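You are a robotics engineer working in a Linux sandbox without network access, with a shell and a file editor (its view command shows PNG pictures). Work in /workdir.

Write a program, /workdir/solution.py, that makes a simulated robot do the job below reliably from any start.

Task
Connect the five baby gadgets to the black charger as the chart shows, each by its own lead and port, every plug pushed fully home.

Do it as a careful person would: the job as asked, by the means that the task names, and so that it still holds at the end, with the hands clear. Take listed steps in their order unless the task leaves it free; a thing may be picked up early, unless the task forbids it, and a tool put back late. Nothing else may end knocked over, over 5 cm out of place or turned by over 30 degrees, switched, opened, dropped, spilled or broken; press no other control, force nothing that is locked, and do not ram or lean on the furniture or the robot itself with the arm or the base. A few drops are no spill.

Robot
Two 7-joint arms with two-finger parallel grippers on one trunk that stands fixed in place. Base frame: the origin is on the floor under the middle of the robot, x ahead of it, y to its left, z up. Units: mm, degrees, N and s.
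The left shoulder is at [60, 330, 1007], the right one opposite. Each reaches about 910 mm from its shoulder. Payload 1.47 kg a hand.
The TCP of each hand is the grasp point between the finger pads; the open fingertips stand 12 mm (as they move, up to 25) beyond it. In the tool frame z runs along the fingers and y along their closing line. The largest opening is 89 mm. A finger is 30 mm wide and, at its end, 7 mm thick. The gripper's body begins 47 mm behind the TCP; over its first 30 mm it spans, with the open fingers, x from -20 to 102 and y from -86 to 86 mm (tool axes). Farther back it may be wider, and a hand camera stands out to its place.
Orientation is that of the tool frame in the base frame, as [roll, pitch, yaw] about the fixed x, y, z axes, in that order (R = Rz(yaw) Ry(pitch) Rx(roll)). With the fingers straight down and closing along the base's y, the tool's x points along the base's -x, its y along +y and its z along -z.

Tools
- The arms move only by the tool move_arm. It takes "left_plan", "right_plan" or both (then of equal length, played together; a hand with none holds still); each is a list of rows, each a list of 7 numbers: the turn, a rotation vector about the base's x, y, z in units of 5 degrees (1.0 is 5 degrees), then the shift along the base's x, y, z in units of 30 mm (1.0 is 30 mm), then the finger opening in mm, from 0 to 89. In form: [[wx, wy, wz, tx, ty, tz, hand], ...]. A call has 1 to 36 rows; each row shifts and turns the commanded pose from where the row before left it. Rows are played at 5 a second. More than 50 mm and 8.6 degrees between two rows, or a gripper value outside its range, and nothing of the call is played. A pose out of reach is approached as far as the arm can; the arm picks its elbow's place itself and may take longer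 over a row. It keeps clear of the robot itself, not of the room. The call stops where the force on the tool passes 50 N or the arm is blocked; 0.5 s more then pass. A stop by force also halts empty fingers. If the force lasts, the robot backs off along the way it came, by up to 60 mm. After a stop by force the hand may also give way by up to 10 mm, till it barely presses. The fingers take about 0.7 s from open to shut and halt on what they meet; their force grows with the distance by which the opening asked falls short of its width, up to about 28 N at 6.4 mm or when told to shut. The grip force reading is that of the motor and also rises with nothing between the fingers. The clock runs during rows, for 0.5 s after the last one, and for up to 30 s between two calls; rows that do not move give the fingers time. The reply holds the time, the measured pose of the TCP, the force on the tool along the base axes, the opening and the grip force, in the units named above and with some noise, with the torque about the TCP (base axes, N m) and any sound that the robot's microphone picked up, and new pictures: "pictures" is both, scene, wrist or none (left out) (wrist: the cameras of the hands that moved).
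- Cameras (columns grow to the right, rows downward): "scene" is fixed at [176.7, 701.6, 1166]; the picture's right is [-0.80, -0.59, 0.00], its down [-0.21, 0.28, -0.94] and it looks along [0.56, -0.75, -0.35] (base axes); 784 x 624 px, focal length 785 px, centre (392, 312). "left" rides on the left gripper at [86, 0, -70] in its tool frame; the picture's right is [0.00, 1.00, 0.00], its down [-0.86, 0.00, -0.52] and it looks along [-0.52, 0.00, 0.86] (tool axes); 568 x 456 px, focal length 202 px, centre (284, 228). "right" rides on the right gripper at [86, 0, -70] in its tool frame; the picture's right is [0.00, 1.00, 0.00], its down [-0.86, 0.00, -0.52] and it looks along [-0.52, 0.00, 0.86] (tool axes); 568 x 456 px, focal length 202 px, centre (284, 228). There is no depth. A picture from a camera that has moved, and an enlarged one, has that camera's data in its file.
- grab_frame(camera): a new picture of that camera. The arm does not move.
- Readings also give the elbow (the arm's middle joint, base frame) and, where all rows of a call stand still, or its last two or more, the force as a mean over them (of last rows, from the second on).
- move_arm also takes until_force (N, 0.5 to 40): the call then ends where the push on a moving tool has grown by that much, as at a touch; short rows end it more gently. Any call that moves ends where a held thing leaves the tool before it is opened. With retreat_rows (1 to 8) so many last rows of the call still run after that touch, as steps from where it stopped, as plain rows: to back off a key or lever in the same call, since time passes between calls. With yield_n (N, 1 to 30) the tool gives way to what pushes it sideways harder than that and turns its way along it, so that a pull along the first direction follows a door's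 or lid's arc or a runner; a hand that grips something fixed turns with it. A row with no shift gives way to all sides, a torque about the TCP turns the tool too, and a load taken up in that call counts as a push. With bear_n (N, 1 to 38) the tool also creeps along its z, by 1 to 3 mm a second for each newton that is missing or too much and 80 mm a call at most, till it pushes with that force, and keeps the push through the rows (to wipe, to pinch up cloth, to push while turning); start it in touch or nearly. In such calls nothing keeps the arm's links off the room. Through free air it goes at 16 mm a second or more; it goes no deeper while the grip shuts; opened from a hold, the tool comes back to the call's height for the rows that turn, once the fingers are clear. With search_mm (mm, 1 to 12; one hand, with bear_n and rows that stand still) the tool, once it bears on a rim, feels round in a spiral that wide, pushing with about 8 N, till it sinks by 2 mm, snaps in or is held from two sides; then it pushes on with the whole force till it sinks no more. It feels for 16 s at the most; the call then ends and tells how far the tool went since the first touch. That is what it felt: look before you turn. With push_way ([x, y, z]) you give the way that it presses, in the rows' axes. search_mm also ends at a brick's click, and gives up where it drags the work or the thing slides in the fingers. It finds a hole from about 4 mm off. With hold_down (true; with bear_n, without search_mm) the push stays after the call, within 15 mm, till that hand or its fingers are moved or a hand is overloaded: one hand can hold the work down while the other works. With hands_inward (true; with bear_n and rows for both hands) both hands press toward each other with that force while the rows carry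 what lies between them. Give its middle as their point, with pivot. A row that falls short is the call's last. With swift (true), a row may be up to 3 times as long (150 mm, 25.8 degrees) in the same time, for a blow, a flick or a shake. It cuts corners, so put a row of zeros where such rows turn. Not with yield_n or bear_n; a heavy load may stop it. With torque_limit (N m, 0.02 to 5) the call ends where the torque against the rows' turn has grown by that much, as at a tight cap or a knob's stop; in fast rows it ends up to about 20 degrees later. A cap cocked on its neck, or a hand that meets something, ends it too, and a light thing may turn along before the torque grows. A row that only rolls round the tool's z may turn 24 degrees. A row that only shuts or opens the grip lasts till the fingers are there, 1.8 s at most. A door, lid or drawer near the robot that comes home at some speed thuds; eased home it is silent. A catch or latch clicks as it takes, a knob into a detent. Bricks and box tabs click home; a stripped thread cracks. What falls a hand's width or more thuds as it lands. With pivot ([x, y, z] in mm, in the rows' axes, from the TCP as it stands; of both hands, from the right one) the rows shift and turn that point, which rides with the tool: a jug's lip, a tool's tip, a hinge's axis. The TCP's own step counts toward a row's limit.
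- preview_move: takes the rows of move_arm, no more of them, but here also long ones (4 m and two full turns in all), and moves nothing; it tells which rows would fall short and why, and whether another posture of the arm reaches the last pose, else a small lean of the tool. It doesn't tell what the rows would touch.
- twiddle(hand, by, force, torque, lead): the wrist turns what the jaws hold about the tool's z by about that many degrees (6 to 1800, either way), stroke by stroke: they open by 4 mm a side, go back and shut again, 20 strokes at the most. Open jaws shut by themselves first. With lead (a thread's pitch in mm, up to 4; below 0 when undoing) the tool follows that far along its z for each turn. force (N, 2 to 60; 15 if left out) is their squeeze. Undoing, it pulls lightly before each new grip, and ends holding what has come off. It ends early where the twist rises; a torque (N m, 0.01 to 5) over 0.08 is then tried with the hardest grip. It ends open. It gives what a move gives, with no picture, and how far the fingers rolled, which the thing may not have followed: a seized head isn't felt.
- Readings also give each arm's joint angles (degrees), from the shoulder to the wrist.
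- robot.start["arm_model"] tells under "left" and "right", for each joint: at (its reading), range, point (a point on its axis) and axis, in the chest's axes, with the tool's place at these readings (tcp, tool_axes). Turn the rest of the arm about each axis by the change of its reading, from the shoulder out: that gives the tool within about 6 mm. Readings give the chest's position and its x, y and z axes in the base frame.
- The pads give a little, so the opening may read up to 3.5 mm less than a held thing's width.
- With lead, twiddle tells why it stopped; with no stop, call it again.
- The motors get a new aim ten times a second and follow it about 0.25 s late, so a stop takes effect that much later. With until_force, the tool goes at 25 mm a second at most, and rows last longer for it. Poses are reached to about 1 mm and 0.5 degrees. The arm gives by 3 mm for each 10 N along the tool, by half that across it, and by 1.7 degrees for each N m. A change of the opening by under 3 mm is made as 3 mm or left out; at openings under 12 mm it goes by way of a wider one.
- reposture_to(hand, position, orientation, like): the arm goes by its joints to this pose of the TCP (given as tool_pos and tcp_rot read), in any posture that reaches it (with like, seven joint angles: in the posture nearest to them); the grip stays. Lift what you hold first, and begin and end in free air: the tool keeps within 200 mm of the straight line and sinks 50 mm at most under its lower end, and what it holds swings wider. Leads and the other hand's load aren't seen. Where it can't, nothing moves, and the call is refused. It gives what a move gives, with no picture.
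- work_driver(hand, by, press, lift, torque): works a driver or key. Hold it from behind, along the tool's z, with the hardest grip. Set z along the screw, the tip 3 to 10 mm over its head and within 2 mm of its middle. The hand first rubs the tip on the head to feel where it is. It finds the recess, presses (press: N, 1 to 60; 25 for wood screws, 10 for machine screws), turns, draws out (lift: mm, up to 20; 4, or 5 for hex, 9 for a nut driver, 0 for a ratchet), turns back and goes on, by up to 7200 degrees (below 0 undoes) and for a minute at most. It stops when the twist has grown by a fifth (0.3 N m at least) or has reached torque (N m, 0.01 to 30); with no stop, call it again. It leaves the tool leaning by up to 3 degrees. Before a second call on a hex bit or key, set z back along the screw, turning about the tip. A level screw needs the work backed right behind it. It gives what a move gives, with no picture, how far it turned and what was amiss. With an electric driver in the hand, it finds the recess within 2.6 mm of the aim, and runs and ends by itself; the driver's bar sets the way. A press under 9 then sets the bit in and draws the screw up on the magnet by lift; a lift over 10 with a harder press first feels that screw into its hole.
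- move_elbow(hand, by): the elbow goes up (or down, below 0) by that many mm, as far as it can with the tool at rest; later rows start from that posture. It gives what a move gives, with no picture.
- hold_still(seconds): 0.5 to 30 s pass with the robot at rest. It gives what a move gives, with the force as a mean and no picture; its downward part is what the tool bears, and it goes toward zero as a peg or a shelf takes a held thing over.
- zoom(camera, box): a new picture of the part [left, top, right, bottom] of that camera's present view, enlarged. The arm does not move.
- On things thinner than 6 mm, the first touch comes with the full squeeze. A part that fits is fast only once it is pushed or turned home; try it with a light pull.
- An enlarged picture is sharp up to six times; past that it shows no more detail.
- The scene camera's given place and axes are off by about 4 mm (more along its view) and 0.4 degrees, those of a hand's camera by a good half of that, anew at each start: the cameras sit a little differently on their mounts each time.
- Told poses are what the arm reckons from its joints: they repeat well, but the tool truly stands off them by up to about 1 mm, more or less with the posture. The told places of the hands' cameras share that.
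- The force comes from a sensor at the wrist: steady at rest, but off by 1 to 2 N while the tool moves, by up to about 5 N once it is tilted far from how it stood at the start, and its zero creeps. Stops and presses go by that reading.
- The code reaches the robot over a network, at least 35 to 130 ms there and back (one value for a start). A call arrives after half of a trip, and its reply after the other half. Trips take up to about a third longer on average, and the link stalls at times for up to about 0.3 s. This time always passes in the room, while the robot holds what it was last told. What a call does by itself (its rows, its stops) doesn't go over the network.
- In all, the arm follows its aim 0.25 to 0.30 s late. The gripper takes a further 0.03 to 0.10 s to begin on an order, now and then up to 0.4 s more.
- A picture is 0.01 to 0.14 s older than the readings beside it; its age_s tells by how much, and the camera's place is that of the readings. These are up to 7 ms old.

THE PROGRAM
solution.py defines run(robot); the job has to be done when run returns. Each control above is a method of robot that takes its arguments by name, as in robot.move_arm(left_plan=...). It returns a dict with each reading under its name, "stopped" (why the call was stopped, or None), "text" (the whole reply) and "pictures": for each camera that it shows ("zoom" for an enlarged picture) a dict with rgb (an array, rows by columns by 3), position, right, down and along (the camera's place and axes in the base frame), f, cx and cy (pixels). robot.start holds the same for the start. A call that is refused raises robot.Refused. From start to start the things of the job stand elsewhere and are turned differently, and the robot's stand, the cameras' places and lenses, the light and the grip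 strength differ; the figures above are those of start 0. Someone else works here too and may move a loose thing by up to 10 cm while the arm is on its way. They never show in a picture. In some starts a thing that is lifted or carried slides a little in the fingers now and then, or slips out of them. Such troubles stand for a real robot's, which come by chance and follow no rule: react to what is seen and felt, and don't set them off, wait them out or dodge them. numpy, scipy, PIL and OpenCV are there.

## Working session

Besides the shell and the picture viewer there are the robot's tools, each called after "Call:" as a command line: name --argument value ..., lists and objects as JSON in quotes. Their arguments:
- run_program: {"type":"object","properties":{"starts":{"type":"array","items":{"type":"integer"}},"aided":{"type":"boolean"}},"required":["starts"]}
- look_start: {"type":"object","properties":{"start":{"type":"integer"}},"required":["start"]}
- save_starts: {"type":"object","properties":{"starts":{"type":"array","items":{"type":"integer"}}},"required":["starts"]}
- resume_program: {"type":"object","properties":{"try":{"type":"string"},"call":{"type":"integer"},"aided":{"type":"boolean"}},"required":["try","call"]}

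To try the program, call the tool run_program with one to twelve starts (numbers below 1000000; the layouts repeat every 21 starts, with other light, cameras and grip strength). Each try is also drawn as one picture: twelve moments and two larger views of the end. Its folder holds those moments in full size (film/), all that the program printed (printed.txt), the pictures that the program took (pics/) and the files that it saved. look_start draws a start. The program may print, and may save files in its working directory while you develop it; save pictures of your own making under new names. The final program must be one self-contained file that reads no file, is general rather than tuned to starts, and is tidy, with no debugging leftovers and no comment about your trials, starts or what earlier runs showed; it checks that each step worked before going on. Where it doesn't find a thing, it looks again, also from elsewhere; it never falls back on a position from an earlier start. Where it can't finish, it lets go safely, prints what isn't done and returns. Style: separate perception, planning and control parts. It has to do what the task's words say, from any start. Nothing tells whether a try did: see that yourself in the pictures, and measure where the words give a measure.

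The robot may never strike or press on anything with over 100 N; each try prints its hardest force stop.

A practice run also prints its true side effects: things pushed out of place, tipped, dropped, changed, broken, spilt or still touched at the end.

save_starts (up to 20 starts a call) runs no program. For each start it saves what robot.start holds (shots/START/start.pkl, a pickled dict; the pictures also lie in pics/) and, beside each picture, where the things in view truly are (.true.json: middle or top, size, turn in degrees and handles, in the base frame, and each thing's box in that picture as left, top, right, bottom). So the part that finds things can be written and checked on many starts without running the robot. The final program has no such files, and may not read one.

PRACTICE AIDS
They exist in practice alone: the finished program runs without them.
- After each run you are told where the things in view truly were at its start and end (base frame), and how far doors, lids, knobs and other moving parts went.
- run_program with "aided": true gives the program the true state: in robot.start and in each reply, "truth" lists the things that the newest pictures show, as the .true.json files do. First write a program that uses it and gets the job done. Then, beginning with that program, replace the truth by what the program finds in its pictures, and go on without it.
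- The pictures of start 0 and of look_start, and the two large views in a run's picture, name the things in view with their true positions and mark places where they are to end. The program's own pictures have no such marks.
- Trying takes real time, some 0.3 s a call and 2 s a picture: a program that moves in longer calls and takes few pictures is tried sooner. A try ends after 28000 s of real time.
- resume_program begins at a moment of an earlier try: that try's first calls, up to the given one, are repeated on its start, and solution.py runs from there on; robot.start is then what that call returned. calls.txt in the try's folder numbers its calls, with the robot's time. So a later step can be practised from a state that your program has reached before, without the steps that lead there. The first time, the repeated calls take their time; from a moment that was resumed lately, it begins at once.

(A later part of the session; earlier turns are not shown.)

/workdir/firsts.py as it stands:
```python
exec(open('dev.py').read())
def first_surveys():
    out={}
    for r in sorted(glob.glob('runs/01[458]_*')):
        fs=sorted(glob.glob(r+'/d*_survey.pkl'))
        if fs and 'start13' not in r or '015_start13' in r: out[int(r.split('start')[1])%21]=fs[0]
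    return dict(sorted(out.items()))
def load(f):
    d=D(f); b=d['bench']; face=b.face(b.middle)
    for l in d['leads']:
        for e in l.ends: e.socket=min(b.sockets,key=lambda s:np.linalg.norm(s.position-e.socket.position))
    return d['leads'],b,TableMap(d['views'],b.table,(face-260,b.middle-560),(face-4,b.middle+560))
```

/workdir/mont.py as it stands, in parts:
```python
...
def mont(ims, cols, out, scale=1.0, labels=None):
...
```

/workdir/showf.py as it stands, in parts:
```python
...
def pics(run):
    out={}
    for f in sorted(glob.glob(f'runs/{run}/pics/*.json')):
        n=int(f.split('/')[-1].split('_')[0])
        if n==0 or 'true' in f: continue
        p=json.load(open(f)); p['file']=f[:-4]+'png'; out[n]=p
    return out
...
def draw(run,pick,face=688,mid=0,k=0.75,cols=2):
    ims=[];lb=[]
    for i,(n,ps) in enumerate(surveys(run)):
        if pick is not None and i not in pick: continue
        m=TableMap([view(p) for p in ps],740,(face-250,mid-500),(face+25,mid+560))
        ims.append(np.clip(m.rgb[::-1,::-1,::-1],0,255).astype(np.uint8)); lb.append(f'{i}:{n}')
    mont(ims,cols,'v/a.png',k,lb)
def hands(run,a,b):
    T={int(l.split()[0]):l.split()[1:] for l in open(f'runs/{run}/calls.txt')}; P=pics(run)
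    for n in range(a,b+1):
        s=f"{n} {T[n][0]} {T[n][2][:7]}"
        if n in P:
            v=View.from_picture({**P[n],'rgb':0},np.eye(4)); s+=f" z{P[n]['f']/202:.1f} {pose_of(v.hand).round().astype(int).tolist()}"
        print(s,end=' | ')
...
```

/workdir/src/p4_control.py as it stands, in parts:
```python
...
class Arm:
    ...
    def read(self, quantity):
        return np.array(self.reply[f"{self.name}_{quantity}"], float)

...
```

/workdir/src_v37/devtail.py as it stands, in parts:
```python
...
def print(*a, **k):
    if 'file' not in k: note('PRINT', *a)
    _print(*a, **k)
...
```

```bash
cd /workdir && cat src/p4_control.py; cat src/devtail.py
```

```text
# ---------------------------------------------------------------------------------------------
# Control
# ---------------------------------------------------------------------------------------------

# The most that a row shifts and turns.
BRISK, CAREFUL, SLOW, CREEP = (42, 8.2), (24, 7), (5, 3), (2, 1)
ROUGH_PREVIEW = (120, 45)
ROWS_PER_CALL = 36
# N for each mm that the arm is held back, along a plug and across it.
STIFFNESS_ALONG, STIFFNESS_ACROSS = 2.2, 4.0
# A harder push makes a plug slide in the fingers.
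HARDEST_GRIPPED_PUSH = 32.0
HARDEST_SHOVE = 43.0
# A harder pull on a cord moves the things that it is wound round or plugged into.
HARDEST_TUG = 4.0
# Aside and up from where a socket seems to be.
PROBES = ((0, 0), (0, 0.7), (0, -0.7), (0.8, 0.3), (-0.8, 0.3), (0, 1.5), (0, -1.5), (1.6, 0), (-1.6, 0))


def rows_between(start, end, opening, count):
    frames = [frame(*pose) for pose in np.linspace(start, end, count + 1)]
    return [[*(Rotation.from_matrix(b[:3, :3] @ a[:3, :3].T).as_rotvec(degrees=True) / 5).tolist(),
             *((b[:3, 3] - a[:3, 3]) / 30).tolist(), float(opening)] for a, b in zip(frames, frames[1:])]


def row_count(start, end, pace):
    change = np.subtract(end, start)
    return int(max(1, np.ceil(np.linalg.norm(change[:3]) / pace[0]), np.ceil(np.abs(change[3:]).sum() / pace[1])))


def rows_in_step(paths, pace):
    """{arm: rows} that take the arms of {arm: path} through their poses together."""
    plans = {arm: [] for arm in paths}
    for legs in zip(*(zip([arm.pose, *path], path) for arm, path in paths.items())):
        count = max(row_count(start, end, pace) for start, end in legs)
        for arm, (start, end) in zip(paths, legs):
            plans[arm] += rows_between(start, end, arm.opening, count)
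    return plans


def play(plans, **options):
    """Plays the rows of {arm: rows} together, in as many calls as they take."""
    robot = next(iter(plans)).robot
    for first in range(0, max(map(len, plans.values())), ROWS_PER_CALL):
        parts = {f"{arm.name}_plan": rows[first:first + ROWS_PER_CALL] for arm, rows in plans.items()}
        try:
            reply = robot.move_arm(**parts, **options)
        except robot.Refused as refusal:
            raise Setback(f"a move was refused ({refusal})") from refusal
        for arm in plans:
            arm.reply = reply
            arm.heard_snap |= "snap" in reply["text"]
        if reply["stopped"]:
            break


def can_follow(paths):
    """Whether the arms of {arm: path} reach all of their poses."""
    robot = next(iter(paths)).robot
    plans = {f"{arm.name}_plan": rows for arm, rows in rows_in_step(paths, ROUGH_PREVIEW).items()}
    try:
        text = robot.preview_move(**plans)["text"]
    except robot.Refused:
        note("  preview refused")  #DEV
        return False
    if "fall short" in text: note("  preview", text[:260])  #DEV
    return "fall short" not in text


def move_together(goals, settle=0):
    """Moves each arm of {arm: pose} at once; gives the arms that did not arrive."""
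    plans = rows_in_step({arm: [goal] for arm, goal in goals.items()}, BRISK)
    play({arm: rows + arm.still_rows(settle) for arm, rows in plans.items()})
    return [arm for arm, goal in goals.items() if not arm.arrived(goal)]


def carry(paths):
    """Moves what the hands of {arm: path} hold, and gives way if its lead catches on anything."""
    widths = {arm: arm.width for arm in paths}
    for poses in zip(*paths.values()):
        goals, starts = dict(zip(paths, poses)), {arm: arm.pose for arm in paths}
        for last in (False, True):
            play(rows_in_step({arm: [goal] for arm, goal in goals.items()}, CAREFUL), until_force=HARDEST_TUG)
            caught = [arm for arm, goal in goals.items() if not arm.ran_to(goal)]
            for arm in caught: note("  carry stopped", arm.pose, arm.read("ft_force"), arm.width, arm.reply["stopped"])  #DEV
            if any(arm.width < 0.6 * width for arm, width in widths.items()):
                raise Setback("it slipped out of the fingers")
            if not caught:
                break
            if last:
                for arm, start in starts.items():
                    back = start - arm.pose
                    arm.press(arm.pose + back * min(30 / max(np.linalg.norm(back[:3]), 1), 1))
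                raise Caught("its lead caught on something")


class Arm:
    """One arm with its gripper and camera. Its pose is the one that it was last told to hold."""

    def __init__(self, robot, name):
        self.robot, self.name = robot, name
        self.side = 1 if name == "left" else -1
        self.correction = np.eye(4)
        self.opening = WIDE_OPEN
        self.reply = robot.start
        self.heard_snap = False
        self.table_touches = []
        self.pose = np.zeros(6)
        self.take_bearing()

    def read(self, quantity):
        return np.array(self.reply[f"{self.name}_{quantity}"], float)

    def measured(self, near_yaw):
        matrix = frame(*self.read("tool_pos"))
        matrix[:3, :3] = Rotation.from_euler("xyz", self.read("tcp_rot"), degrees=True).as_matrix() @ TOOL_TO_HAND
        return pose_of(matrix, near_yaw)

    def take_bearing(self):
        """Sets the pose from the readings, with the yaw counted as the last joint is wound."""
        self.pose = self.measured(self.side * (self.read("joint angles")[6] + 180))

    @property
    def width(self):
        return float(self.read("grip_width"))

    @property
    def is_contorted(self):
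        first, second, third = self.read("joint angles")[:3]
        return second < 0 or max(abs(first), abs(third)) > 100

    def rows(self, path, pace):
        return rows_in_step({self: path}, pace)[self]

    def still_rows(self, count):
        return [[0.0] * 6 + [float(self.opening)]] * count

    def ran_to(self, goal):
        """Takes over the outcome of rows that lead to the goal; tells whether all were played."""
        if self.reply["stopped"]:
            self.take_bearing()
            return False
        self.pose = np.array(goal, float)
        return True

    def arrived(self, goal, within=15):
        """As ran_to, for a hand in free air, whose readings then set the reckoned pose right."""
        error = self.measured(goal[3]) - goal
        if self.reply["stopped"] or np.abs(error).max() > 2.5: note("  short", self.name, np.array(goal), error, str(self.reply["stopped"])[:90], self.read("ft_force"), self.read("joint angles"))  #DEV
        if not self.ran_to(goal):
            return False
        self.pose += error * (1.0 if np.abs(error).max() > 2 else 0.5)
        return np.abs(error[:3]).max() < within and np.abs(error[3:]).max() < max(6, 0.4 * within)

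    def move(self, *path, pace=BRISK, opening=None, settle=0, within=15):
        """Moves through free air."""
        self.opening = self.opening if opening is None else opening
        for _ in range(2):
            play({self: self.rows(path, pace) + self.still_rows(settle)})
            if self.arrived(path[-1], within):
                return
            # A call also ends at a pose out of reach, and where empty fingers part from a thing that they touched.
            if not self.reply["stopped"]:
                path = path[1:] or path
            elif "held thing" not in str(self.reply["stopped"]):
                break
        raise Setback(f"the {self.name} hand did not get where it should")

    def press(self, *path, pace=SLOW):
        """Moves where something may hold the hand back by a few millimetres."""
        play({self: self.rows(path, pace)})
        if not self.ran_to(path[-1]):
            note("  press stopped", self.reply["stopped"])  #DEV
            raise Setback(f"the {self.name} hand was stopped")

    def feel(self, *path, force, pace):
        """Moves along the path till something pushes back; tells whether anything did."""
        play({self: self.rows(path, pace)}, until_force=force)
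        return not self.ran_to(path[-1])

    def grip(self, opening):
        self.opening = opening
        play({self: self.still_rows(2)})

    def close(self, width):
        """Shuts the fingers on a thing of that width; a leaning hand sinks so that they stay low."""
        lower = shifted(self.pose, z=-(self.opening - width) / 2 * abs(np.sin(np.radians(self.pose[5]))))
        self.opening = 0
        self.press(self.pose, lower, lower)

    def land(self, grasp, spare_cords):
        """Lowers the open fingers on either side of a plug or a cord till they touch the table.

        With spare_cords they then rise above any cord that they would otherwise jam as they close.
        """
        self.move(raised(grasp.pose, 30), opening=grasp.opening, pace=CAREFUL)
        self.move(raised(grasp.pose, 16), pace=CAREFUL, within=3)
        touched = self.feel(raised(grasp.pose, -4), force=3, pace=CREEP)
        floor = np.median([0.5, *self.table_touches])
        height = self.read("tool_pos")[2] - grasp.pose[2] if touched else floor
        note("  touch", touched, height, floor, self.read("ft_force"), grasp)  #DEV
        if height > floor + CORD_THICKNESS + 1.5:
            raise Setback("the fingers came down on something")
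        if not grasp.over_cord and height < floor + 2.5:
            self.table_touches.append(height)
        if grasp.over_cord and spare_cords:
            height = max(height, floor + CORD_THICKNESS - 0.3)
        self.press(shifted(grasp.pose, z=height + 0.5), pace=CREEP)

    def reposture(self, pose):
        """Goes to the pose by the joints, into the plain posture with the elbow up; tells whether it could."""
        hand = frame(*pose)
        wrist = transform(hand, (0, 0, WRIST_BEHIND_HAND))[:2] - SHOULDER * [1, self.side]
        inward = -self.side * np.degrees(np.arctan2(wrist[1], wrist[0]))
        like = [inward + 10, 20, -10, 105, 0, 55, np.clip(self.side * pose[3] + inward - 180, -170, 170)]
        orientation = Rotation.from_matrix(hand[:3, :3] @ TOOL_TO_HAND).as_euler("xyz", degrees=True)
        try:
            self.reply = self.robot.reposture_to(hand=self.name, position=[float(v) for v in pose[:3]],
                                                 orientation=orientation.tolist(), like=[float(v) for v in like])
        except self.robot.Refused:
            note("  reposture refused")  #DEV
            return False
        note("  reposture", self.name, self.read("joint angles"), self.reply["t"])  #DEV
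        self.take_bearing()
        return True

    def look(self, point=None, zoom=1.0):
        """A picture from the hand's camera, enlarged about a point of the room."""
        if point is None:
            picture = self.robot.grab_frame(camera=self.name)["pictures"][self.name]
        else:
            whole = self.robot.start["pictures"][self.name]
            camera = frame(*self.pose) @ self.correction @ CAMERA_MOUNT
            middle = View(None, camera, None, whole["f"], np.array([whole["cx"], whole["cy"]])).project(point)
            half = PICTURE_SIZE / zoom / 2
            middle = np.clip(middle, half, PICTURE_SIZE - half)
            box = [int(round(edge)) for edge in (*(middle - half), *(middle + half))]
            picture = self.robot.zoom(camera=self.name, box=box)["pictures"]["zoom"]
        return View.from_picture(picture, self.correction)


class Hold:
    """A plug between an arm's fingers."""

    def __init__(self, arm, colour, shape, in_hand):
        self.arm, self.colour, self.shape, self.in_hand = arm, colour, shape, in_hand
        self.tilt = arm.pose[4]

    @property
    def plug(self):
        return pose_of(frame(*self.arm.pose) @ frame(*self.in_hand), self.arm.pose[3])

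    @property
    def fingertip(self):
        """The fingers' front corner, in the plug's frame."""
        return transform(np.linalg.inv(frame(*self.in_hand)), (FINGER_HALF_WIDTH, 0, -FINGER_REACH))

    @property
    def sticks_out(self):
        """How far the plug's body stands out ahead of the fingers."""
        return PLUG_LENGTH / 2 - self.fingertip[0]

    @property
    def is_sound(self):
        """Whether the plug sits well enough in the fingers to be pushed home."""
        lean = -self.in_hand[4] - self.tilt
        return 1.5 < self.sticks_out < 12 and self.in_hand[2] > -FINGER_REACH - 3.5 and -5 < lean < 14

    def hand_for(self, plug_frame, near_yaw):
        return pose_of(plug_frame @ np.linalg.inv(frame(*self.in_hand)), near_yaw)

    def measure(self, view):
        """Finds the plug's pose in the hand from a picture; tells whether that is clear and about as before."""
        excess = self.arm.width - self.shape.width
        if not -1.5 < excess < 3:
            note("  width", self.arm.width)  #DEV
            raise Setback("the fingers are not closed on the plug alone")
        square = excess < 0.3
        expected = self.in_hand * (1, 0, 1, 0, 1, not square)
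        self.in_hand, support = fit_held_plug(view, self.colour, self.shape, expected, square)
        note("  held", self.arm.width, "was", expected, "is", self.in_hand, support); dump("held", view=view, colour=self.colour, shape=self.shape, was=expected, pose=self.in_hand, width=self.arm.width)  #DEV
        if support < 0.35:
            raise Setback("the plug can't be made out between the fingers")
        return support > 0.75 and np.linalg.norm((self.in_hand - expected)[:3]) < 1.8


class Insertion:
    """Pushes a held plug into the socket ahead of it, in steps that give way to the sides."""

    def __init__(self, hold, tip_length):
        self.hold, self.arm, self.tip_length = hold, hold.arm, tip_length
        self.unloaded = self.arm.read("ft_force")
        self.rim = None
        self.stretched = False
        self.arm.heard_snap = False

    @property
    def push(self):
        return self.unloaded[0] - self.arm.read("ft_force")[0]

    @property
    def side_load(self):
        return self.arm.read("ft_force")[1:] - self.unloaded[1:]

    @property
    def progress(self):
        return self.arm.read("tool_pos")[0]

    def step(self, ahead):
        load = self.side_load * (self.push > 1.5)
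        give = np.sign(load) * np.clip((np.abs(load) - 0.7) / STIFFNESS_ACROSS, 0, 1)
        self.arm.press(shifted(self.arm.pose, ahead, *give))
        self.stretched = "out of reach" in self.arm.reply["text"]
        if self.stretched:
            self.arm.pose = shifted(self.arm.measured(self.arm.pose[3]), x=self.push / STIFFNESS_ALONG)
        self.trace.append(f"{self.progress % 100:.1f}/{self.push:.0f}/{self.side_load[0]:.0f},{self.side_load[1]:.0f}" + "*" * self.arm.heard_snap)  #DEV

    def advance(self, force, travel):
        """Steps on till the push has that force, the hand has gone that far or the plug snaps in."""
        end = self.progress + travel
        self.trace = []  #DEV
        for _ in range(30):
            if self.push > force or self.progress > end or self.arm.heard_snap:
                break
            self.step(2.2)
            if self.stretched:
                note("  stretched")  #DEV
                break
        note("  adv", force, *self.trace); self.trace = []  #DEV

    def ease(self, force):
        """Takes the strain out of the arm, but for that push."""
        self.arm.press(shifted(self.arm.measured(self.arm.pose[3]), x=force / STIFFNESS_ALONG))
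        self.trace.append(f"e{self.progress % 100:.1f}/{self.push:.0f}/{self.side_load[0]:.0f},{self.side_load[1]:.0f}")  #DEV

    def find_opening(self):
        """Sets the tip on the socket, here and there round the aim; tells whether it has sunk in."""
        aim = self.arm.pose
        for aside, up in PROBES:
            if aside or up:
                note("  feel", aside, up)  #DEV
                self.ease(0)
                self.arm.press(shifted(aim, y=aside, z=up), shifted(aim, y=aside, z=up))
            self.advance(1.5, 14)
            self.rim = self.progress
            self.advance(12, 1.0)
            if self.progress > self.rim + 0.8 or self.arm.heard_snap:
                return True
        return False

    def push_on(self, force, travel):
        """Pushes till the plug snaps in and goes no farther; tells whether it did."""
        self.advance(force, travel)
        for _ in range(4 * self.arm.heard_snap):
            before = self.progress
            if self.push < force + 3:
                self.step(1.8)
            if self.progress - before < 0.3:
                break
        self.ease(1)
        note("  push", self.arm.heard_snap, "", *self.trace, self.arm.width)  #DEV
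        return self.arm.heard_snap

    def is_stuck(self):
        """Whether a light pull finds the plug held by the socket."""
        self.ease(-5)
        stuck = self.push < -1.5
        self.ease(0)
        note("  stuck", stuck, *self.trace)  #DEV
        return stuck

    def regrip(self):
        """Lets a plug that is part of the way in line up with its socket; tells whether it is held again."""
        arm, width = self.arm, self.hold.shape.width
        arm.grip(width + 6)
        arm.press(shifted(arm.pose, x=min(self.rim + 0.5 * self.tip_length - arm.pose[0], 0)))
        arm.grip(0)
        note("  again", arm.width)  #DEV
        return arm.width > width - 2

    def shove(self):
        """Lets go of a plug that is part of the way in, and pushes it on from behind."""
        arm = self.arm
        arm.grip(arm.width + 8)
        arm.press(shifted(arm.pose, x=-PLUG_LENGTH - 9, z=-1 - self.hold.fingertip[2]))
        arm.grip(SLEEVE_THICKNESS + 2)
        return self.push_on(HARDEST_SHOVE, 30)

    def run(self):
        """Pushes the plug in; tells whether the socket has it now. Only a snap says that it is fully home."""
        if not self.find_opening():
            return False
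        if self.push_on(HARDEST_GRIPPED_PUSH, self.tip_length + 20):
            return True
        if not self.is_stuck():
            return False
        for _ in range(3):
            if not self.regrip():
                raise Setback("it came out of its socket")
            if self.push_on(HARDEST_GRIPPED_PUSH, self.tip_length + 20):
                return True
        self.shove()
        return True


import pickle as _pk, io as _io, sys as _sys, base64 as _b64, traceback as _tb
np.set_printoptions(suppress=True, linewidth=250, precision=1)
CAP = 1300
_S = dict(n=0, calls=0, t=0)
def _plain(o):
    if isinstance(o, (list, tuple)): return [_plain(x) for x in o]
    if isinstance(o, dict): return {k: _plain(v) for k, v in o.items()}
    if isinstance(o, View): return dict(_c='View', **{**vars(o), 'rgb': cv2.imencode('.png', o.rgb, [cv2.IMWRITE_PNG_COMPRESSION, 1])[1]})
    if hasattr(o, '__dataclass_fields__'): return dict(_c=type(o).__name__, **_plain(vars(o)))
    return o
def note(*a):
    with open('log.txt', 'a') as f: print(f"[{_S['calls']} {_S['t']:.0f}s]", *[round(x, 2) if isinstance(x, float) else x for x in a], file=f)
def mark(s): note('  @', s)
def dump(name, **k):
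    _S['n'] += 1; _pk.dump(_plain(k), open('d%03d_%s.pkl' % (_S['n'], name), 'wb')); note('    dump', _S['n'], name)
def extra(r): return [x for x in r['text'].split('\n') if not x.startswith(('left_', 'right_', 'chest', 't:'))]
def _state(job):
    ix = lambda k: [i for i, s in enumerate(job.bench.sockets) if s is k][0]
    return dict(corr={s: a.correction.tolist() for s, a in job.arms.items()}, table=float(job.bench.table), sockets=[(s.position.tolist(), s.kind) for s in job.bench.sockets],
                leads=[(l.colour, float(l.length), [(c.size, ix(c.socket), c.home) for c in l.ends]) for l in job.leads])
def checkpoint(job):
    with open('states.txt', 'a') as f: print(_S['calls'], repr(_state(job)), file=f)
    note('== checkpoint')
    if _S['t'] > CAP: raise SystemError('time cap')
def restore(job):
    if RESUME is None: return False
    for s, c in RESUME['corr'].items(): job.arms[s].correction = np.array(c)
    job.bench = Bench(RESUME['table'], [Socket(np.array(p), k) for p, k in RESUME['sockets']]); so = job.bench.sockets
    job.leads = [Lead(c, tuple(Connection(c, z, so[i], h, h) for z, i, h in ends), n) for c, n, ends in RESUME['leads']]
    return True
class _Proxy:
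    def __init__(s, r): s._r = r; s.start = dict(r.start); s.Refused = r.Refused
    def __getattr__(s, n):
        f = getattr(s._r, n)
        def g(**k):
            try: r = f(**k)
            finally: _S['calls'] += 1
            _S['t'] = r.get('t', _S['t']) or _S['t']
            if 'heard' in r.get('text', '') and 'heard: snap\n' not in r['text']+'\n': note('  HEARD', [x for x in r['text'].split('\n') if 'heard' in x])
            return r
        return g
_run = run
_print = print
def print(*a, **k):
    if 'file' not in k: note('PRINT', *a)
    _print(*a, **k)
def run(robot):
    p = _Proxy(robot)
    if RESUME is not None:
        p.start['pictures'] = {h: dict(f=202.2, cx=284.0, cy=228.0) for h in ('left', 'right')}
        if 'left_tool_pos' not in p.start: p.start.update({k: v for k, v in robot.hold_still(seconds=0.5).items() if k != 'pictures'})
    try: _run(p)
    except SystemError: note('PRINT time cap')
    except Exception:
        note(_tb.format_exc()); raise
```

```bash
cd /workdir && cat runs/034_start1013/printed.txt; python showf.py 034_start1013; ls runs | tail -30; df -h /workdir | tail -1
```

```text
blue lead: the right hand was stopped
red lead: neither arm reaches it
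red lead: there is no place to take hold
red lead: there is no place to take hold
red lead: the fingers are not closed on it alone
red lead: its plug is not to be seen
red lead: its plug is not to be seen
red lead: its plug is not to be seen
red lead: its plug is not to be seen
red lead: its plug is not to be seen
red lead: its plug is not to be seen
red lead: its plug is not to be seen
red lead: its plug is not to be seen
red lead: its plug is not to be seen
Not pushed home: small red plug
[(0, 67), (1, 107), (2, 149), (3, 193), (4, 233), (5, 275), (6, 297), (7, 337), (8, 379), (9, 409), (10, 451), (11, 490), (12, 528), (13, 571), (14, 582), (15, 624), (16, 647), (17, 652), (18, 662), (19, 673), (20, 691), (21, 712), (22, 734), (23, 756), (24, 761), (25, 766), (26, 771), (27, 776), (28, 781), (29, 786), (30, 791), (31, 796), (32, 801)]
030_start340
030_start342
030_start345
030_start347
031_start295
032_start217
033_start346
033_start348
033_start349
033_start350
033_start352
033_start353
033_start354
033_start355
033_start356
033_start358
033_start364
033_start368
034_start1008
034_start1009
034_start1010
034_start1011
034_start1012
034_start1013
034_start1014
034_start1015
034_start1016
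034_start1017
034_start1018
034_start1019
/dev/vda        252G   14G   68G  17% /
```

```bash
cd /workdir && python showf.py 034_start1013 "[0,4,8,12,13,14,15,16]" >/dev/null; echo ok
```

```text
ok
```

View /workdir/v/a.png

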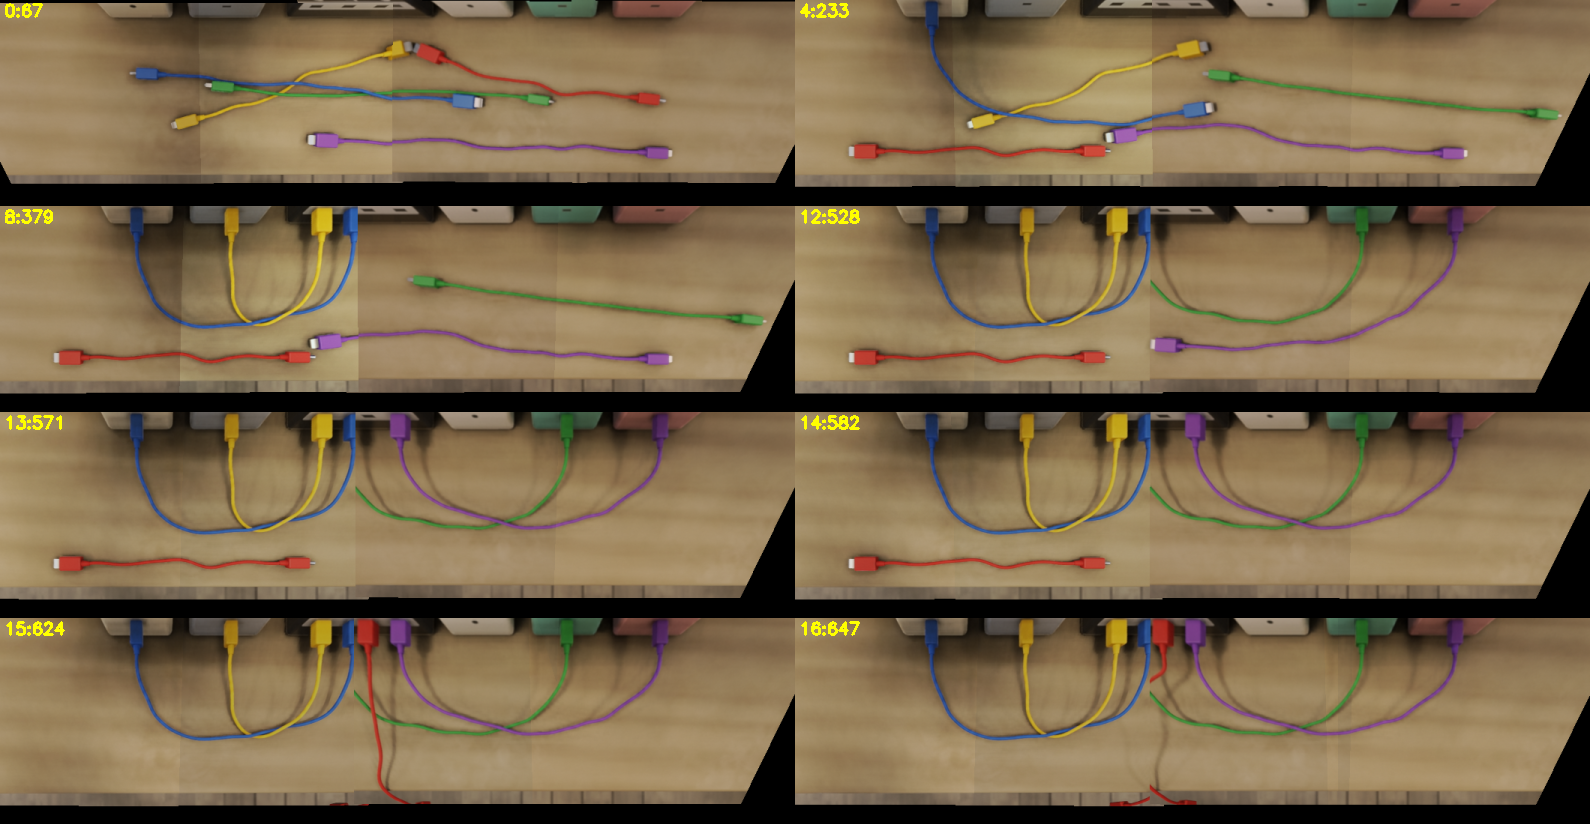

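```bash
cd /workdir && python - <<'E'
src=open('showf.py').read().split("if __name__")[0]; exec(src)
run='034_start1013'
hands(run,566,760); print()
draw(run,[17,18,19,20,21,22,23,24])
E
```

```text
566 811.9 move_ar | 567 812.6 move_ar | 568 813.5 move_ar | 569 814.3 move_ar | 570 815.5 move_ar | 571 816.7 move_ar z2.4 [620, 334, 971, 0, -5, 0] | 572 817.7 move_ar z2.4 [620, 334, 971, 0, -5, 0] | 573 819.0 move_ar z2.4 [619, -165, 970, 0, -5, 0] | 574 821.2 move_ar z2.4 [619, -165, 970, 0, -5, 0] | 575 821.3 zoom | 576 821.3 zoom | 577 821.4 zoom | 578 821.4 zoom | 579 823.0 move_ar | 580 823.1 preview | 581 825.9 move_ar | 582 825.9 zoom z2.4 [619, 335, 970, 0, -5, 0] | 583 827.4 move_ar z2.4 [619, 335, 970, 0, -5, 0] | 584 828.3 move_ar z2.4 [619, -165, 970, 0, -5, 0] | 585 831.0 move_ar z2.4 [619, -165, 970, 0, -5, 0] | 586 831.8 move_ar | 587 833.2 move_ar | 588 834.0 move_ar | 589 835.1 move_ar z2.8 [513, 456, 877, 90, 7, 0] | 590 838.3 move_ar | 591 839.1 move_ar z5.0 [513, 457, 796, 90, 7, 0] | 592 840.5 move_ar | 593 841.7 move_ar | 594 843.7 move_ar | 595 845.7 move_ar | 596 847.7 move_ar | 597 847.8 zoom z5.0 [512, 456, 767, 90, 7, 0] | 598 847.8 zoom | 599 847.9 zoom | 600 847.9 zoom | 601 850.4 move_ar | 602 850.4 zoom | 603 850.5 zoom | 604 850.6 zoom z4.6 [627, 43, 798, 0, 9, 0] | 605 850.6 zoom | 606 851.4 preview | 607 857.2 move_ar | 608 857.3 zoom | 609 858.3 move_ar | 610 859.2 move_ar | 611 864.7 move_ar | 612 864.7 zoom | 613 864.8 zoom | 614 864.8 zoom | 615 864.9 zoom | 616 866.5 move_ar | 617 866.6 preview | 618 871.8 move_ar | 619 871.8 zoom | 620 872.8 move_ar | 621 873.6 move_ar | 622 878.4 move_ar | 623 878.4 zoom | 624 878.5 zoom z2.4 [619, 335, 971, 0, -5, 0] | 625 878.5 zoom z2.4 [619, 336, 971, 0, -5, 0] | 626 878.6 zoom z2.4 [619, -164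, 971, 0, -5, 0] | 627 880.3 move_ar z2.4 [619, -164, 971, 0, -5, 0] | 628 880.3 preview | 629 887.7 move_ar | 630 887.8 zoom | 631 890.8 move_ar z2.8 [506, 54, 875, -6, 0, 0] | 632 891.6 move_ar | 633 894.1 move_ar | 634 894.9 move_ar | 635 896.3 move_ar | 636 897.5 move_ar | 637 898.5 move_ar | 638 899.9 move_ar | 639 905.0 move_ar | 640 905.1 zoom | 641 905.1 zoom | 642 905.2 zoom | 643 905.2 zoom | 644 906.0 preview | 645 908.2 move_ar | 646 908.2 zoom | 647 909.7 move_ar z2.4 [619, 335, 970, 0, -5, 0] | 648 910.5 move_ar z2.4 [619, 335, 970, 0, -5, 0] | 649 913.0 move_ar z2.4 [619, -164, 970, 0, -5, 0] | 650 913.8 move_ar z2.4 [619, -165, 970, 0, -5, 0] | 651 915.2 move_ar | 652 916.0 move_ar z2.4 [649, 238, 971, 0, -5, 0] | 653 917.2 move_ar z2.4 [649, 238, 971, 0, -5, 0] | 654 919.8 move_ar z2.4 [649, -262, 970, 0, -5, 0] | 655 920.6 move_ar z2.4 [649, -262, 970, 0, -5, 0] | 656 922.0 move_ar | 657 923.2 move_ar | 658 924.4 move_ar z2.8 [532, 61, 874, 151, 0, 0] | 659 925.6 move_ar | 660 927.2 move_ar | 661 927.2 zoom | 662 927.3 zoom z2.4 [639, 285, 970, 0, -5, 0] | 663 927.3 zoom z2.4 [639, 285, 970, 0, -5, 0] | 664 927.4 zoom z2.4 [639, -215, 970, 0, -5, 0] | 665 928.2 preview z2.4 [639, -215, 970, 0, -5, 0] | 666 933.2 move_ar | 667 933.2 zoom | 668 935.5 move_ar | 669 937.1 move_ar z2.8 [518, 65, 874, 152, 0, 0] | 670 939.8 move_ar | 671 940.5 move_ar | 672 942.0 move_ar | 673 942.8 move_ar z2.4 [620, 336, 970, 0, -5, 0] | 674 943.9 move_ar z2.4 [620, 336, 970, 0, -5, 0] | 675 946.0 move_ar z2.4 [619, -163, 970, 0, -5, 0] | 676 946.8 move_ar z2.4 [619, -163, 970, 0, -5, 0] | 677 948.2 move_ar | 678 949.4 move_ar | 679 950.6 move_ar | 680 951.8 move_ar | 681 956.7 move_ar z2.8 [481, 81, 876, -117, 0, 0] | 682 956.7 zoom | 683 956.8 zoom | 684 956.8 zoom | 685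 956.9 zoom | 686 957.7 preview | 687 962.9 move_ar | 688 963.0 zoom | 689 964.4 move_ar | 690 965.2 move_ar | 691 968.0 move_ar z2.4 [650, 235, 970, 0, -5, 0] | 692 968.9 move_ar z2.4 [650, 235, 970, 0, -5, 0] | 693 970.4 move_ar z2.4 [650, -265, 970, 0, -5, 0] | 694 971.1 move_ar z2.4 [650, -265, 970, 0, -5, 0] | 695 972.3 move_ar | 696 974.4 move_ar | 697 975.2 move_ar z2.8 [539, 59, 874, -11, 0, 0] | 698 976.6 move_ar | 699 977.8 move_ar | 700 979.0 move_ar | 701 980.2 move_ar | 702 984.8 move_ar | 703 984.8 zoom | 704 984.9 zoom | 705 984.9 zoom | 706 985.0 zoom | 707 986.3 move_ar | 708 986.4 zoom | 709 986.4 zoom | 710 986.5 zoom | 711 986.5 zoom | 712 987.9 move_ar z2.4 [649, 236, 970, 0, -5, 0] | 713 987.9 zoom z2.4 [649, 236, 970, 0, -5, 0] | 714 988.0 zoom z2.4 [650, -264, 970, 0, -5, 0] | 715 988.0 zoom z2.4 [650, -264, 970, 0, -5, 0] | 716 988.1 zoom | 717 989.6 move_ar | 718 989.6 zoom z2.8 [518, 89, 876, 148, 0, 0] | 719 989.7 zoom | 720 989.8 zoom | 721 989.8 zoom | 722 991.2 move_ar | 723 991.2 zoom | 724 991.3 zoom | 725 991.3 zoom | 726 991.4 zoom | 727 992.7 move_ar | 728 992.8 zoom | 729 992.8 zoom | 730 992.9 zoom | 731 992.9 zoom | 732 995.3 move_ar | 733 995.3 zoom | 734 995.4 zoom z2.4 [650, 235, 971, 0, -5, 0] | 735 995.4 zoom z2.4 [650, 235, 971, 0, -5, 0] | 736 995.5 zoom z2.4 [650, -264, 970, 0, -5, 0] | 737 997.8 move_ar z2.4 [650, -264, 970, 0, -5, 0] | 738 997.9 zoom | 739 997.9 zoom | 740 998.0 zoom z2.8 [518, 95, 875, 151, 0, 0] | 741 998.0 zoom | 742 999.5 move_ar | 743 999.5 zoom | 744 999.5 zoom | 745 999.6 zoom | 746 999.6 zoom | 747 1002.0 move_ar | 748 1002.1 zoom | 749 1002.1 zoom | 750 1002.2 zoom | 751 1002.2 zoom | Traceback (most recent call last):
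  File "<stdin>", line 3, in <module>
  File "<string>", line 23, in hands
KeyError: 752
```

View /workdir/v/a.png

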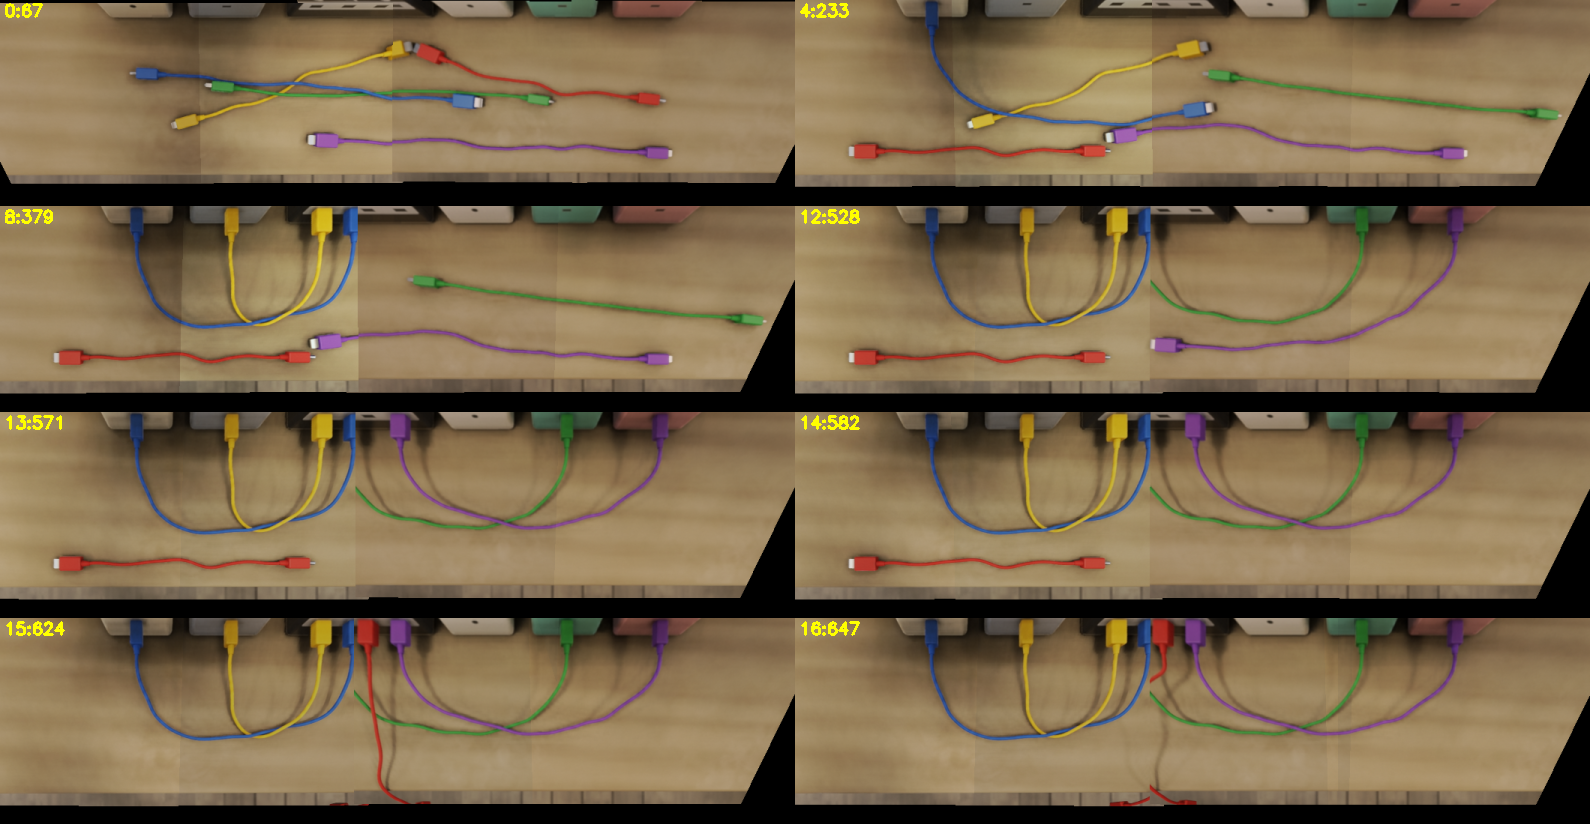

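```bash
cd /workdir && python - <<'E'
src=open('showf.py').read().split("if __name__")[0]; exec(src)
run='034_start1013'
P=pics(run)
ns=[624,625,631,647,658,669,681,697,718,740,757,762]
ns=[n for n in ns if n in P]
mont([cv2.imread(P[n]['file'])[::-1,::-1].copy() for n in ns],4,'v/a.png',0.72,[str(n) for n in ns])
E
ls runs/034_start1013 runs/034_start1013/film
```

```text
runs/034_start1013:
calls.txt
film
film.png
pics
printed.txt
solution.py

runs/034_start1013/film:
00_0s.png
01_41s.png
02_66s.png
03_107s.png
04_162s.png
05_248s.png
06_310s.png
07_437s.png
08_607s.png
09_799s.png
10_888s.png
11_1002s.png
```

View /workdir/v/a.png

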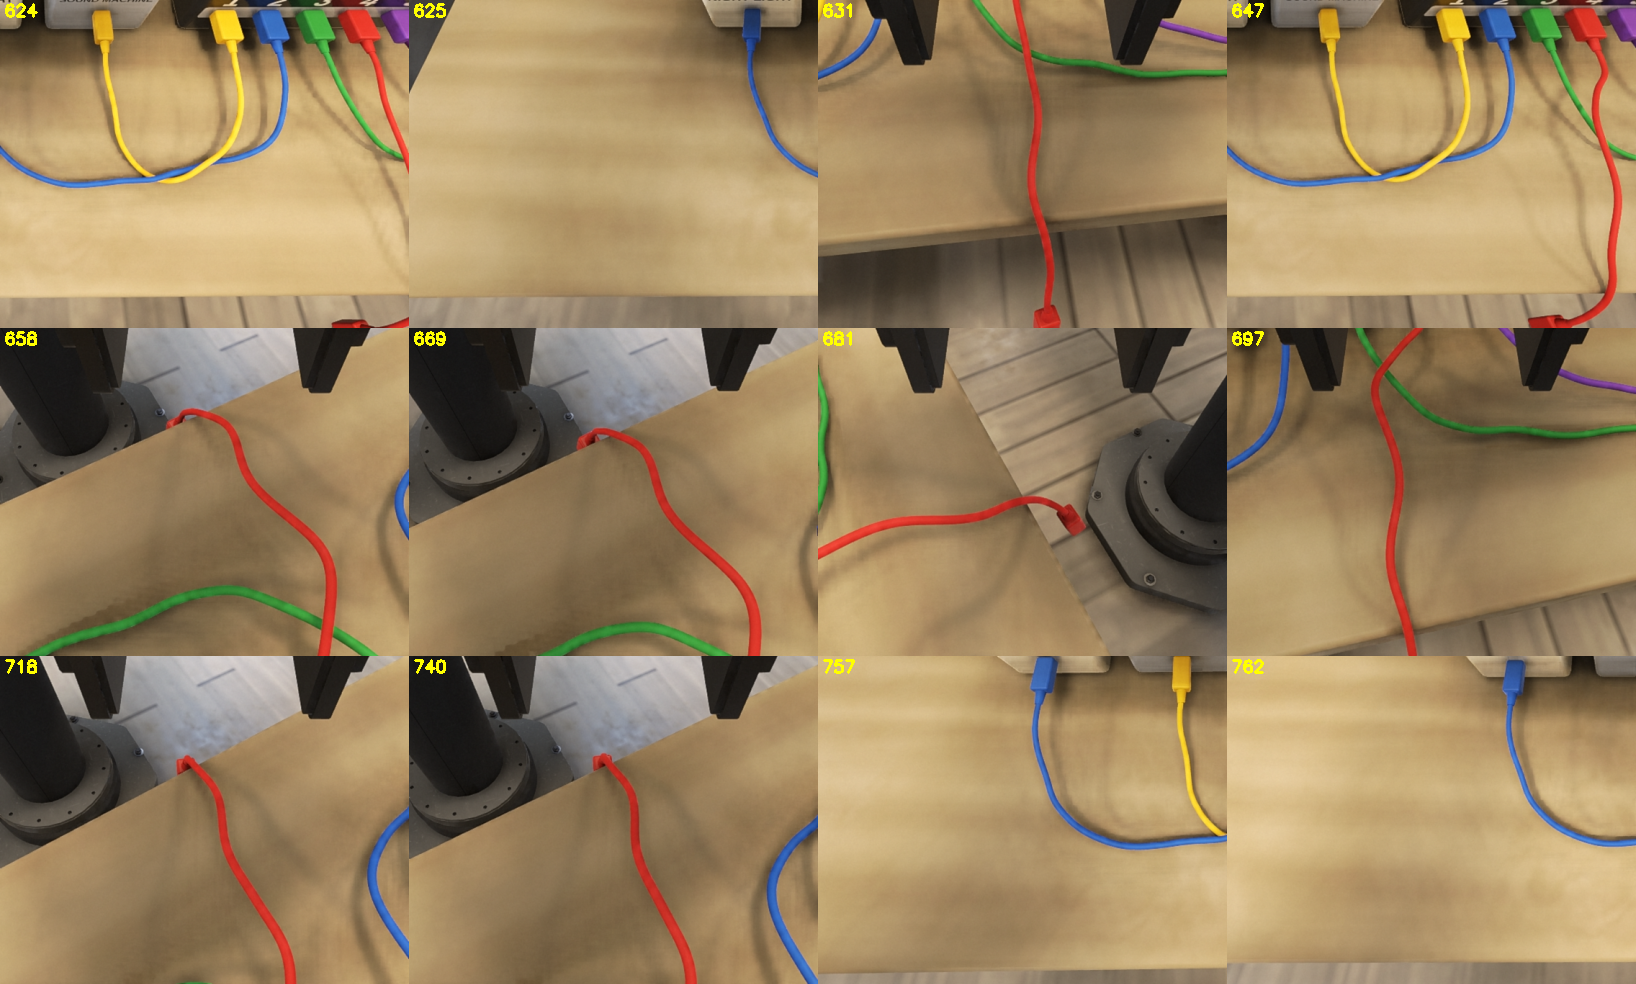

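```bash
cd /workdir && cat dev.py; cat t_masks.py; cat tails.py; cat t_plan2.py; cat build.py; ls runs | wc -l; ls runs/*/d*_survey.pkl | wc -l
```

```text
from util import L,glob,bgr,mont
import json,time,pickle
import sys
for _f in sorted(glob.glob('src/p[0-9]*.py')): exec(compile(open(_f).read(),_f,'exec'))
np.set_printoptions(suppress=True,linewidth=170,precision=2)
def truth(s):
    T={}
    for f in glob.glob(f'shots/{s%21}/pics/*.true.json'):
        for t in json.load(open(f))['things']: T[t['name']]=t
    return T
PAL=dict(red=(0,0,255),yellow=(0,255,255),green=(0,255,0),blue=(255,80,0),purple=(255,0,255))
def drawmap(m,k=1):
    a=np.ascontiguousarray(m.rgb[...,::-1].astype(np.uint8)); b=np.zeros_like(a)
    for c in PAL: b[m.masks[c]]=PAL[c]
    b=cv2.resize(b,None,fx=k,fy=k,interpolation=0); a=cv2.resize(a,None,fx=k,fy=k)
    for c in PAL:
        for s in m.plugs(c):
            u=(s.pose[:2]-m.origin)[::-1]*k; d=np.array([np.sin(np.radians(s.pose[3])),np.cos(np.radians(s.pose[3]))])*25*k
            cv2.arrowedLine(b,tuple(u.astype(int)),tuple((u+d).astype(int)),(255,255,255),1)
    return a[::-1,::-1].copy(),b[::-1,::-1].copy()
def note(*a): pass
def dump(*a,**k): pass
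def _un(o):
    if isinstance(o,list): return [_un(x) for x in o]
    if isinstance(o,dict):
        d={k:_un(v) for k,v in o.items() if k!='_c'}
        if o.get('_c')=='View': d['rgb']=cv2.imdecode(d['rgb'],1)
        if '_c' in o:
            x=object.__new__(globals()[o['_c']]); vars(x).update(d); return x
        return d
    return o
def D(run,n=None):
    if n is not None: run=glob.glob(f'runs/{run}*/d{n:03d}_*.pkl')[0]
    return _un(L(run))
def up(v,gamma=1):
    im=v.rgb[::-1,::-1,::-1].copy()
    return im if gamma==1 else (255*(im/255.)**gamma).astype(np.uint8)
def overlay(v,edges,pose,col=(255,255,255),im=None):
    im=up(v,0.75) if im is None else im
    B=frame(*pose); P=edges(transform(np.linalg.inv(B),v.eye))[0]
    for u in PICTURE_SIZE-v.project(transform(B,P))-0.5: cv2.circle(im,tuple(np.round(u*16).astype(int)),14,col,-1,cv2.LINE_AA,4)
    return im
exec(open('dev.py').read())
import os
def maps(pattern):
    for f in sorted(glob.glob(pattern)):
        d=D(f); b=d['bench']; face=b.face(b.middle)
        m=TableMap(d['views'],b.table,(face-260,b.middle-560),(face-4,b.middle+560))
        yield f,d,m
if __name__=='__main__':
    os.makedirs('/tmp/maps',exist_ok=True)
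    for f,d,m in maps(f'runs/{sys.argv[1]}*/d*_survey.pkl'):
        miss=[]
        for l in d['leads']:
            want=sum(not e.home for e in l.ends)
            seen=[s for s in m.plugs(l.colour) if not any(e.home and m.shadows(s,e.seat) for e in l.ends)]
            if len(seen)!=want: miss.append(f'{l.colour[0]}{len(seen)-want:+d}')
        if miss: print(f[5:-11],*miss,end=' | ',flush=True)
exec(open('dev.py').read())
R=[]
for s in range(200,320):
    st=pickle.load(open(f'shots/{s}/start.pkl','rb'))
    for h in ('left','right'):
        v=View.from_picture(st['pictures'][h],np.eye(4)); rgb=v.rgb.astype(np.float32)
        P=np.array([(x,y,740) for x in range(505,665,4) for y in range(int(v.eye[1])-200,int(v.eye[1])+200,4)],float); P=P[v.shows(P)]
        col=np.median(sample(v.smooth(1),v.project(P)[None])[0],axis=0)
        g=rgb.mean(2); noise=np.median(np.abs(g-cv2.medianBlur(g,3))[v.project(P)[:,1].astype(int),v.project(P)[:,0].astype(int)]+0)*1.0+np.mean(np.abs(g-cv2.blur(g,(3,3)))[v.project(P)[:,1].astype(int),v.project(P)[:,0].astype(int)].clip(0,6))
        lg=np.log(g+30); sharp=np.percentile(np.abs(np.diff(lg,axis=1)),99.9)/np.percentile(np.abs(lg[:,4:]-lg[:,:-4]),99.7)
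        box=cv2.resize(v.rgb,None,fx=2.25,fy=2.25,interpolation=cv2.INTER_CUBIC)
        c=camera_correction(v,88.8); c=np.full(3,np.nan) if c is None else c[:3,3]
        R.append((s,h=='left',col.mean(),np.log(col[0]/col[2]),np.log(col[1]**2/col[0]/col[2]),noise,sharp,*c,v.focal))
R=np.array(R); np.save('tails.npy',R)
names='bright r/b green noise sharp cx cy cz f'.split()
for i,n in enumerate(names):
    x=R[:,i+2]; ok=np.flatnonzero(np.isfinite(x)); o=ok[np.argsort(x[ok])]
    print(n,f'{np.nanmean(x):.2f}±{np.nanstd(x):.2f}','low',*[f"{R[k,0]:.0f}{'RL'[int(R[k,1])]}:{x[k]:.2f}" for k in o[:4]],'high',*[f"{R[k,0]:.0f}{'RL'[int(R[k,1])]}:{x[k]:.2f}" for k in o[::-1][:4]])
print('nan',np.isnan(R[:,7]).sum())
exec(open('firsts.py').read())
import time,copy
def note(*a): print('   ',*[round(x,2) if isinstance(x,float) else x for x in a])
np.set_printoptions(precision=0,suppress=True)
F=first_surveys(); ims=[];lb=[]
for k in (eval(sys.argv[1]) if len(sys.argv)>1 else F):
    leads,b,m=load(F[k]); print(k)
    for l in leads: l.moves=0
    s={e:x for l in leads for e,x in match_plugs(l,m).items()}
    pl={e:p for l in leads for e,p in plug_places(l,s,m).items()}
    for it in range(6):
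        t=time.time(); a=Forecast(leads,pl,m,b).next_action()
        if not isinstance(a,Lift):
            print('   ->',a if isinstance(a,Connection) else ('drag',a.lead.colour,a.grip,a.shift),round(time.time()-t,1)); break
        print('   lift',a.lead.colour,a.grips.ravel(),a.goals.ravel(),round(a.slant),round(np.linalg.norm(np.diff(a.goals,axis=0))-np.linalg.norm(np.diff(a.grips,axis=0)),1))
        c=a.lead.colour; a.lead.moves+=1
        old=m.masks[c]; col=np.median(m.rgb[old],axis=0); new=np.zeros(old.shape,np.uint8); g=(a.goals-m.origin)[:,::-1]; u=unit(g[0]-g[1])
        P=lambda p:tuple(np.round(p).astype(int).tolist())
        cv2.line(new,P(g[0]),P(g[1]),1,4)
        for p in g: cv2.line(new,P(p-7*u),P(p+7*u),1,15)
        new=new>0; m.rgb[cv2.dilate(old.astype(np.uint8),disc(5))>0]=WOOD*0.9; m.rgb[new]=col
        for o in m.masks: m.masks[o]=m.masks[o]&~new
        m.masks[c]=new
        for e,p in zip(sorted(a.lead.ends,key=lambda e:-pl[e][1]),a.goals): pl[e]=p
    im=np.ascontiguousarray(np.clip(m.rgb[:, :, ::-1],0,255).astype(np.uint8))
    for l in leads:
        col={'yellow':(0,255,255),'red':(0,0,255),'green':(0,255,0),'blue':(255,0,0),'purple':(255,0,255)}[l.colour]
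        cv2.polylines(im,[(l.loop()-m.origin)[:,::-1].astype(np.int32)],False,col,1)
    ims.append(im[::-1,::-1][:215].copy()); lb.append(str(k))
mont(ims,1 if len(ims)<8 else 2,'v/a.png',1.0 if len(ims)<8 else 0.7,lb)
import sys,glob,re
core=''.join(open(f).read() for f in sorted(glob.glob('src/p[0-9]*.py')))
a=sys.argv[1:]
if a and a[0]=='final':
    out=''.join(l for l in core.splitlines(True) if not l.rstrip().endswith('#DEV'))
    out=re.sub(r'(?m)^( *)\S.*  #DEV (.*)$',r'\1\2',out)
    assert 'DEV' not in out and 'note(' not in out and 'dump(' not in out
else:
    res='None'
    if len(a)>=2:
        res=[l for l in open(f'runs/{a[0]}/states.txt') if l.split()[0]==a[1]][0].split(' ',1)[1]
    out=core+open('src/devtail.py').read()+f'\nRESUME={res}\n'
    if len(a)>=3: out+=open(a[2]).read()
compile(out,'solution.py','exec'); open('solution.py','w').write(out); print(len(out.splitlines()),'lines')
133
1521
```

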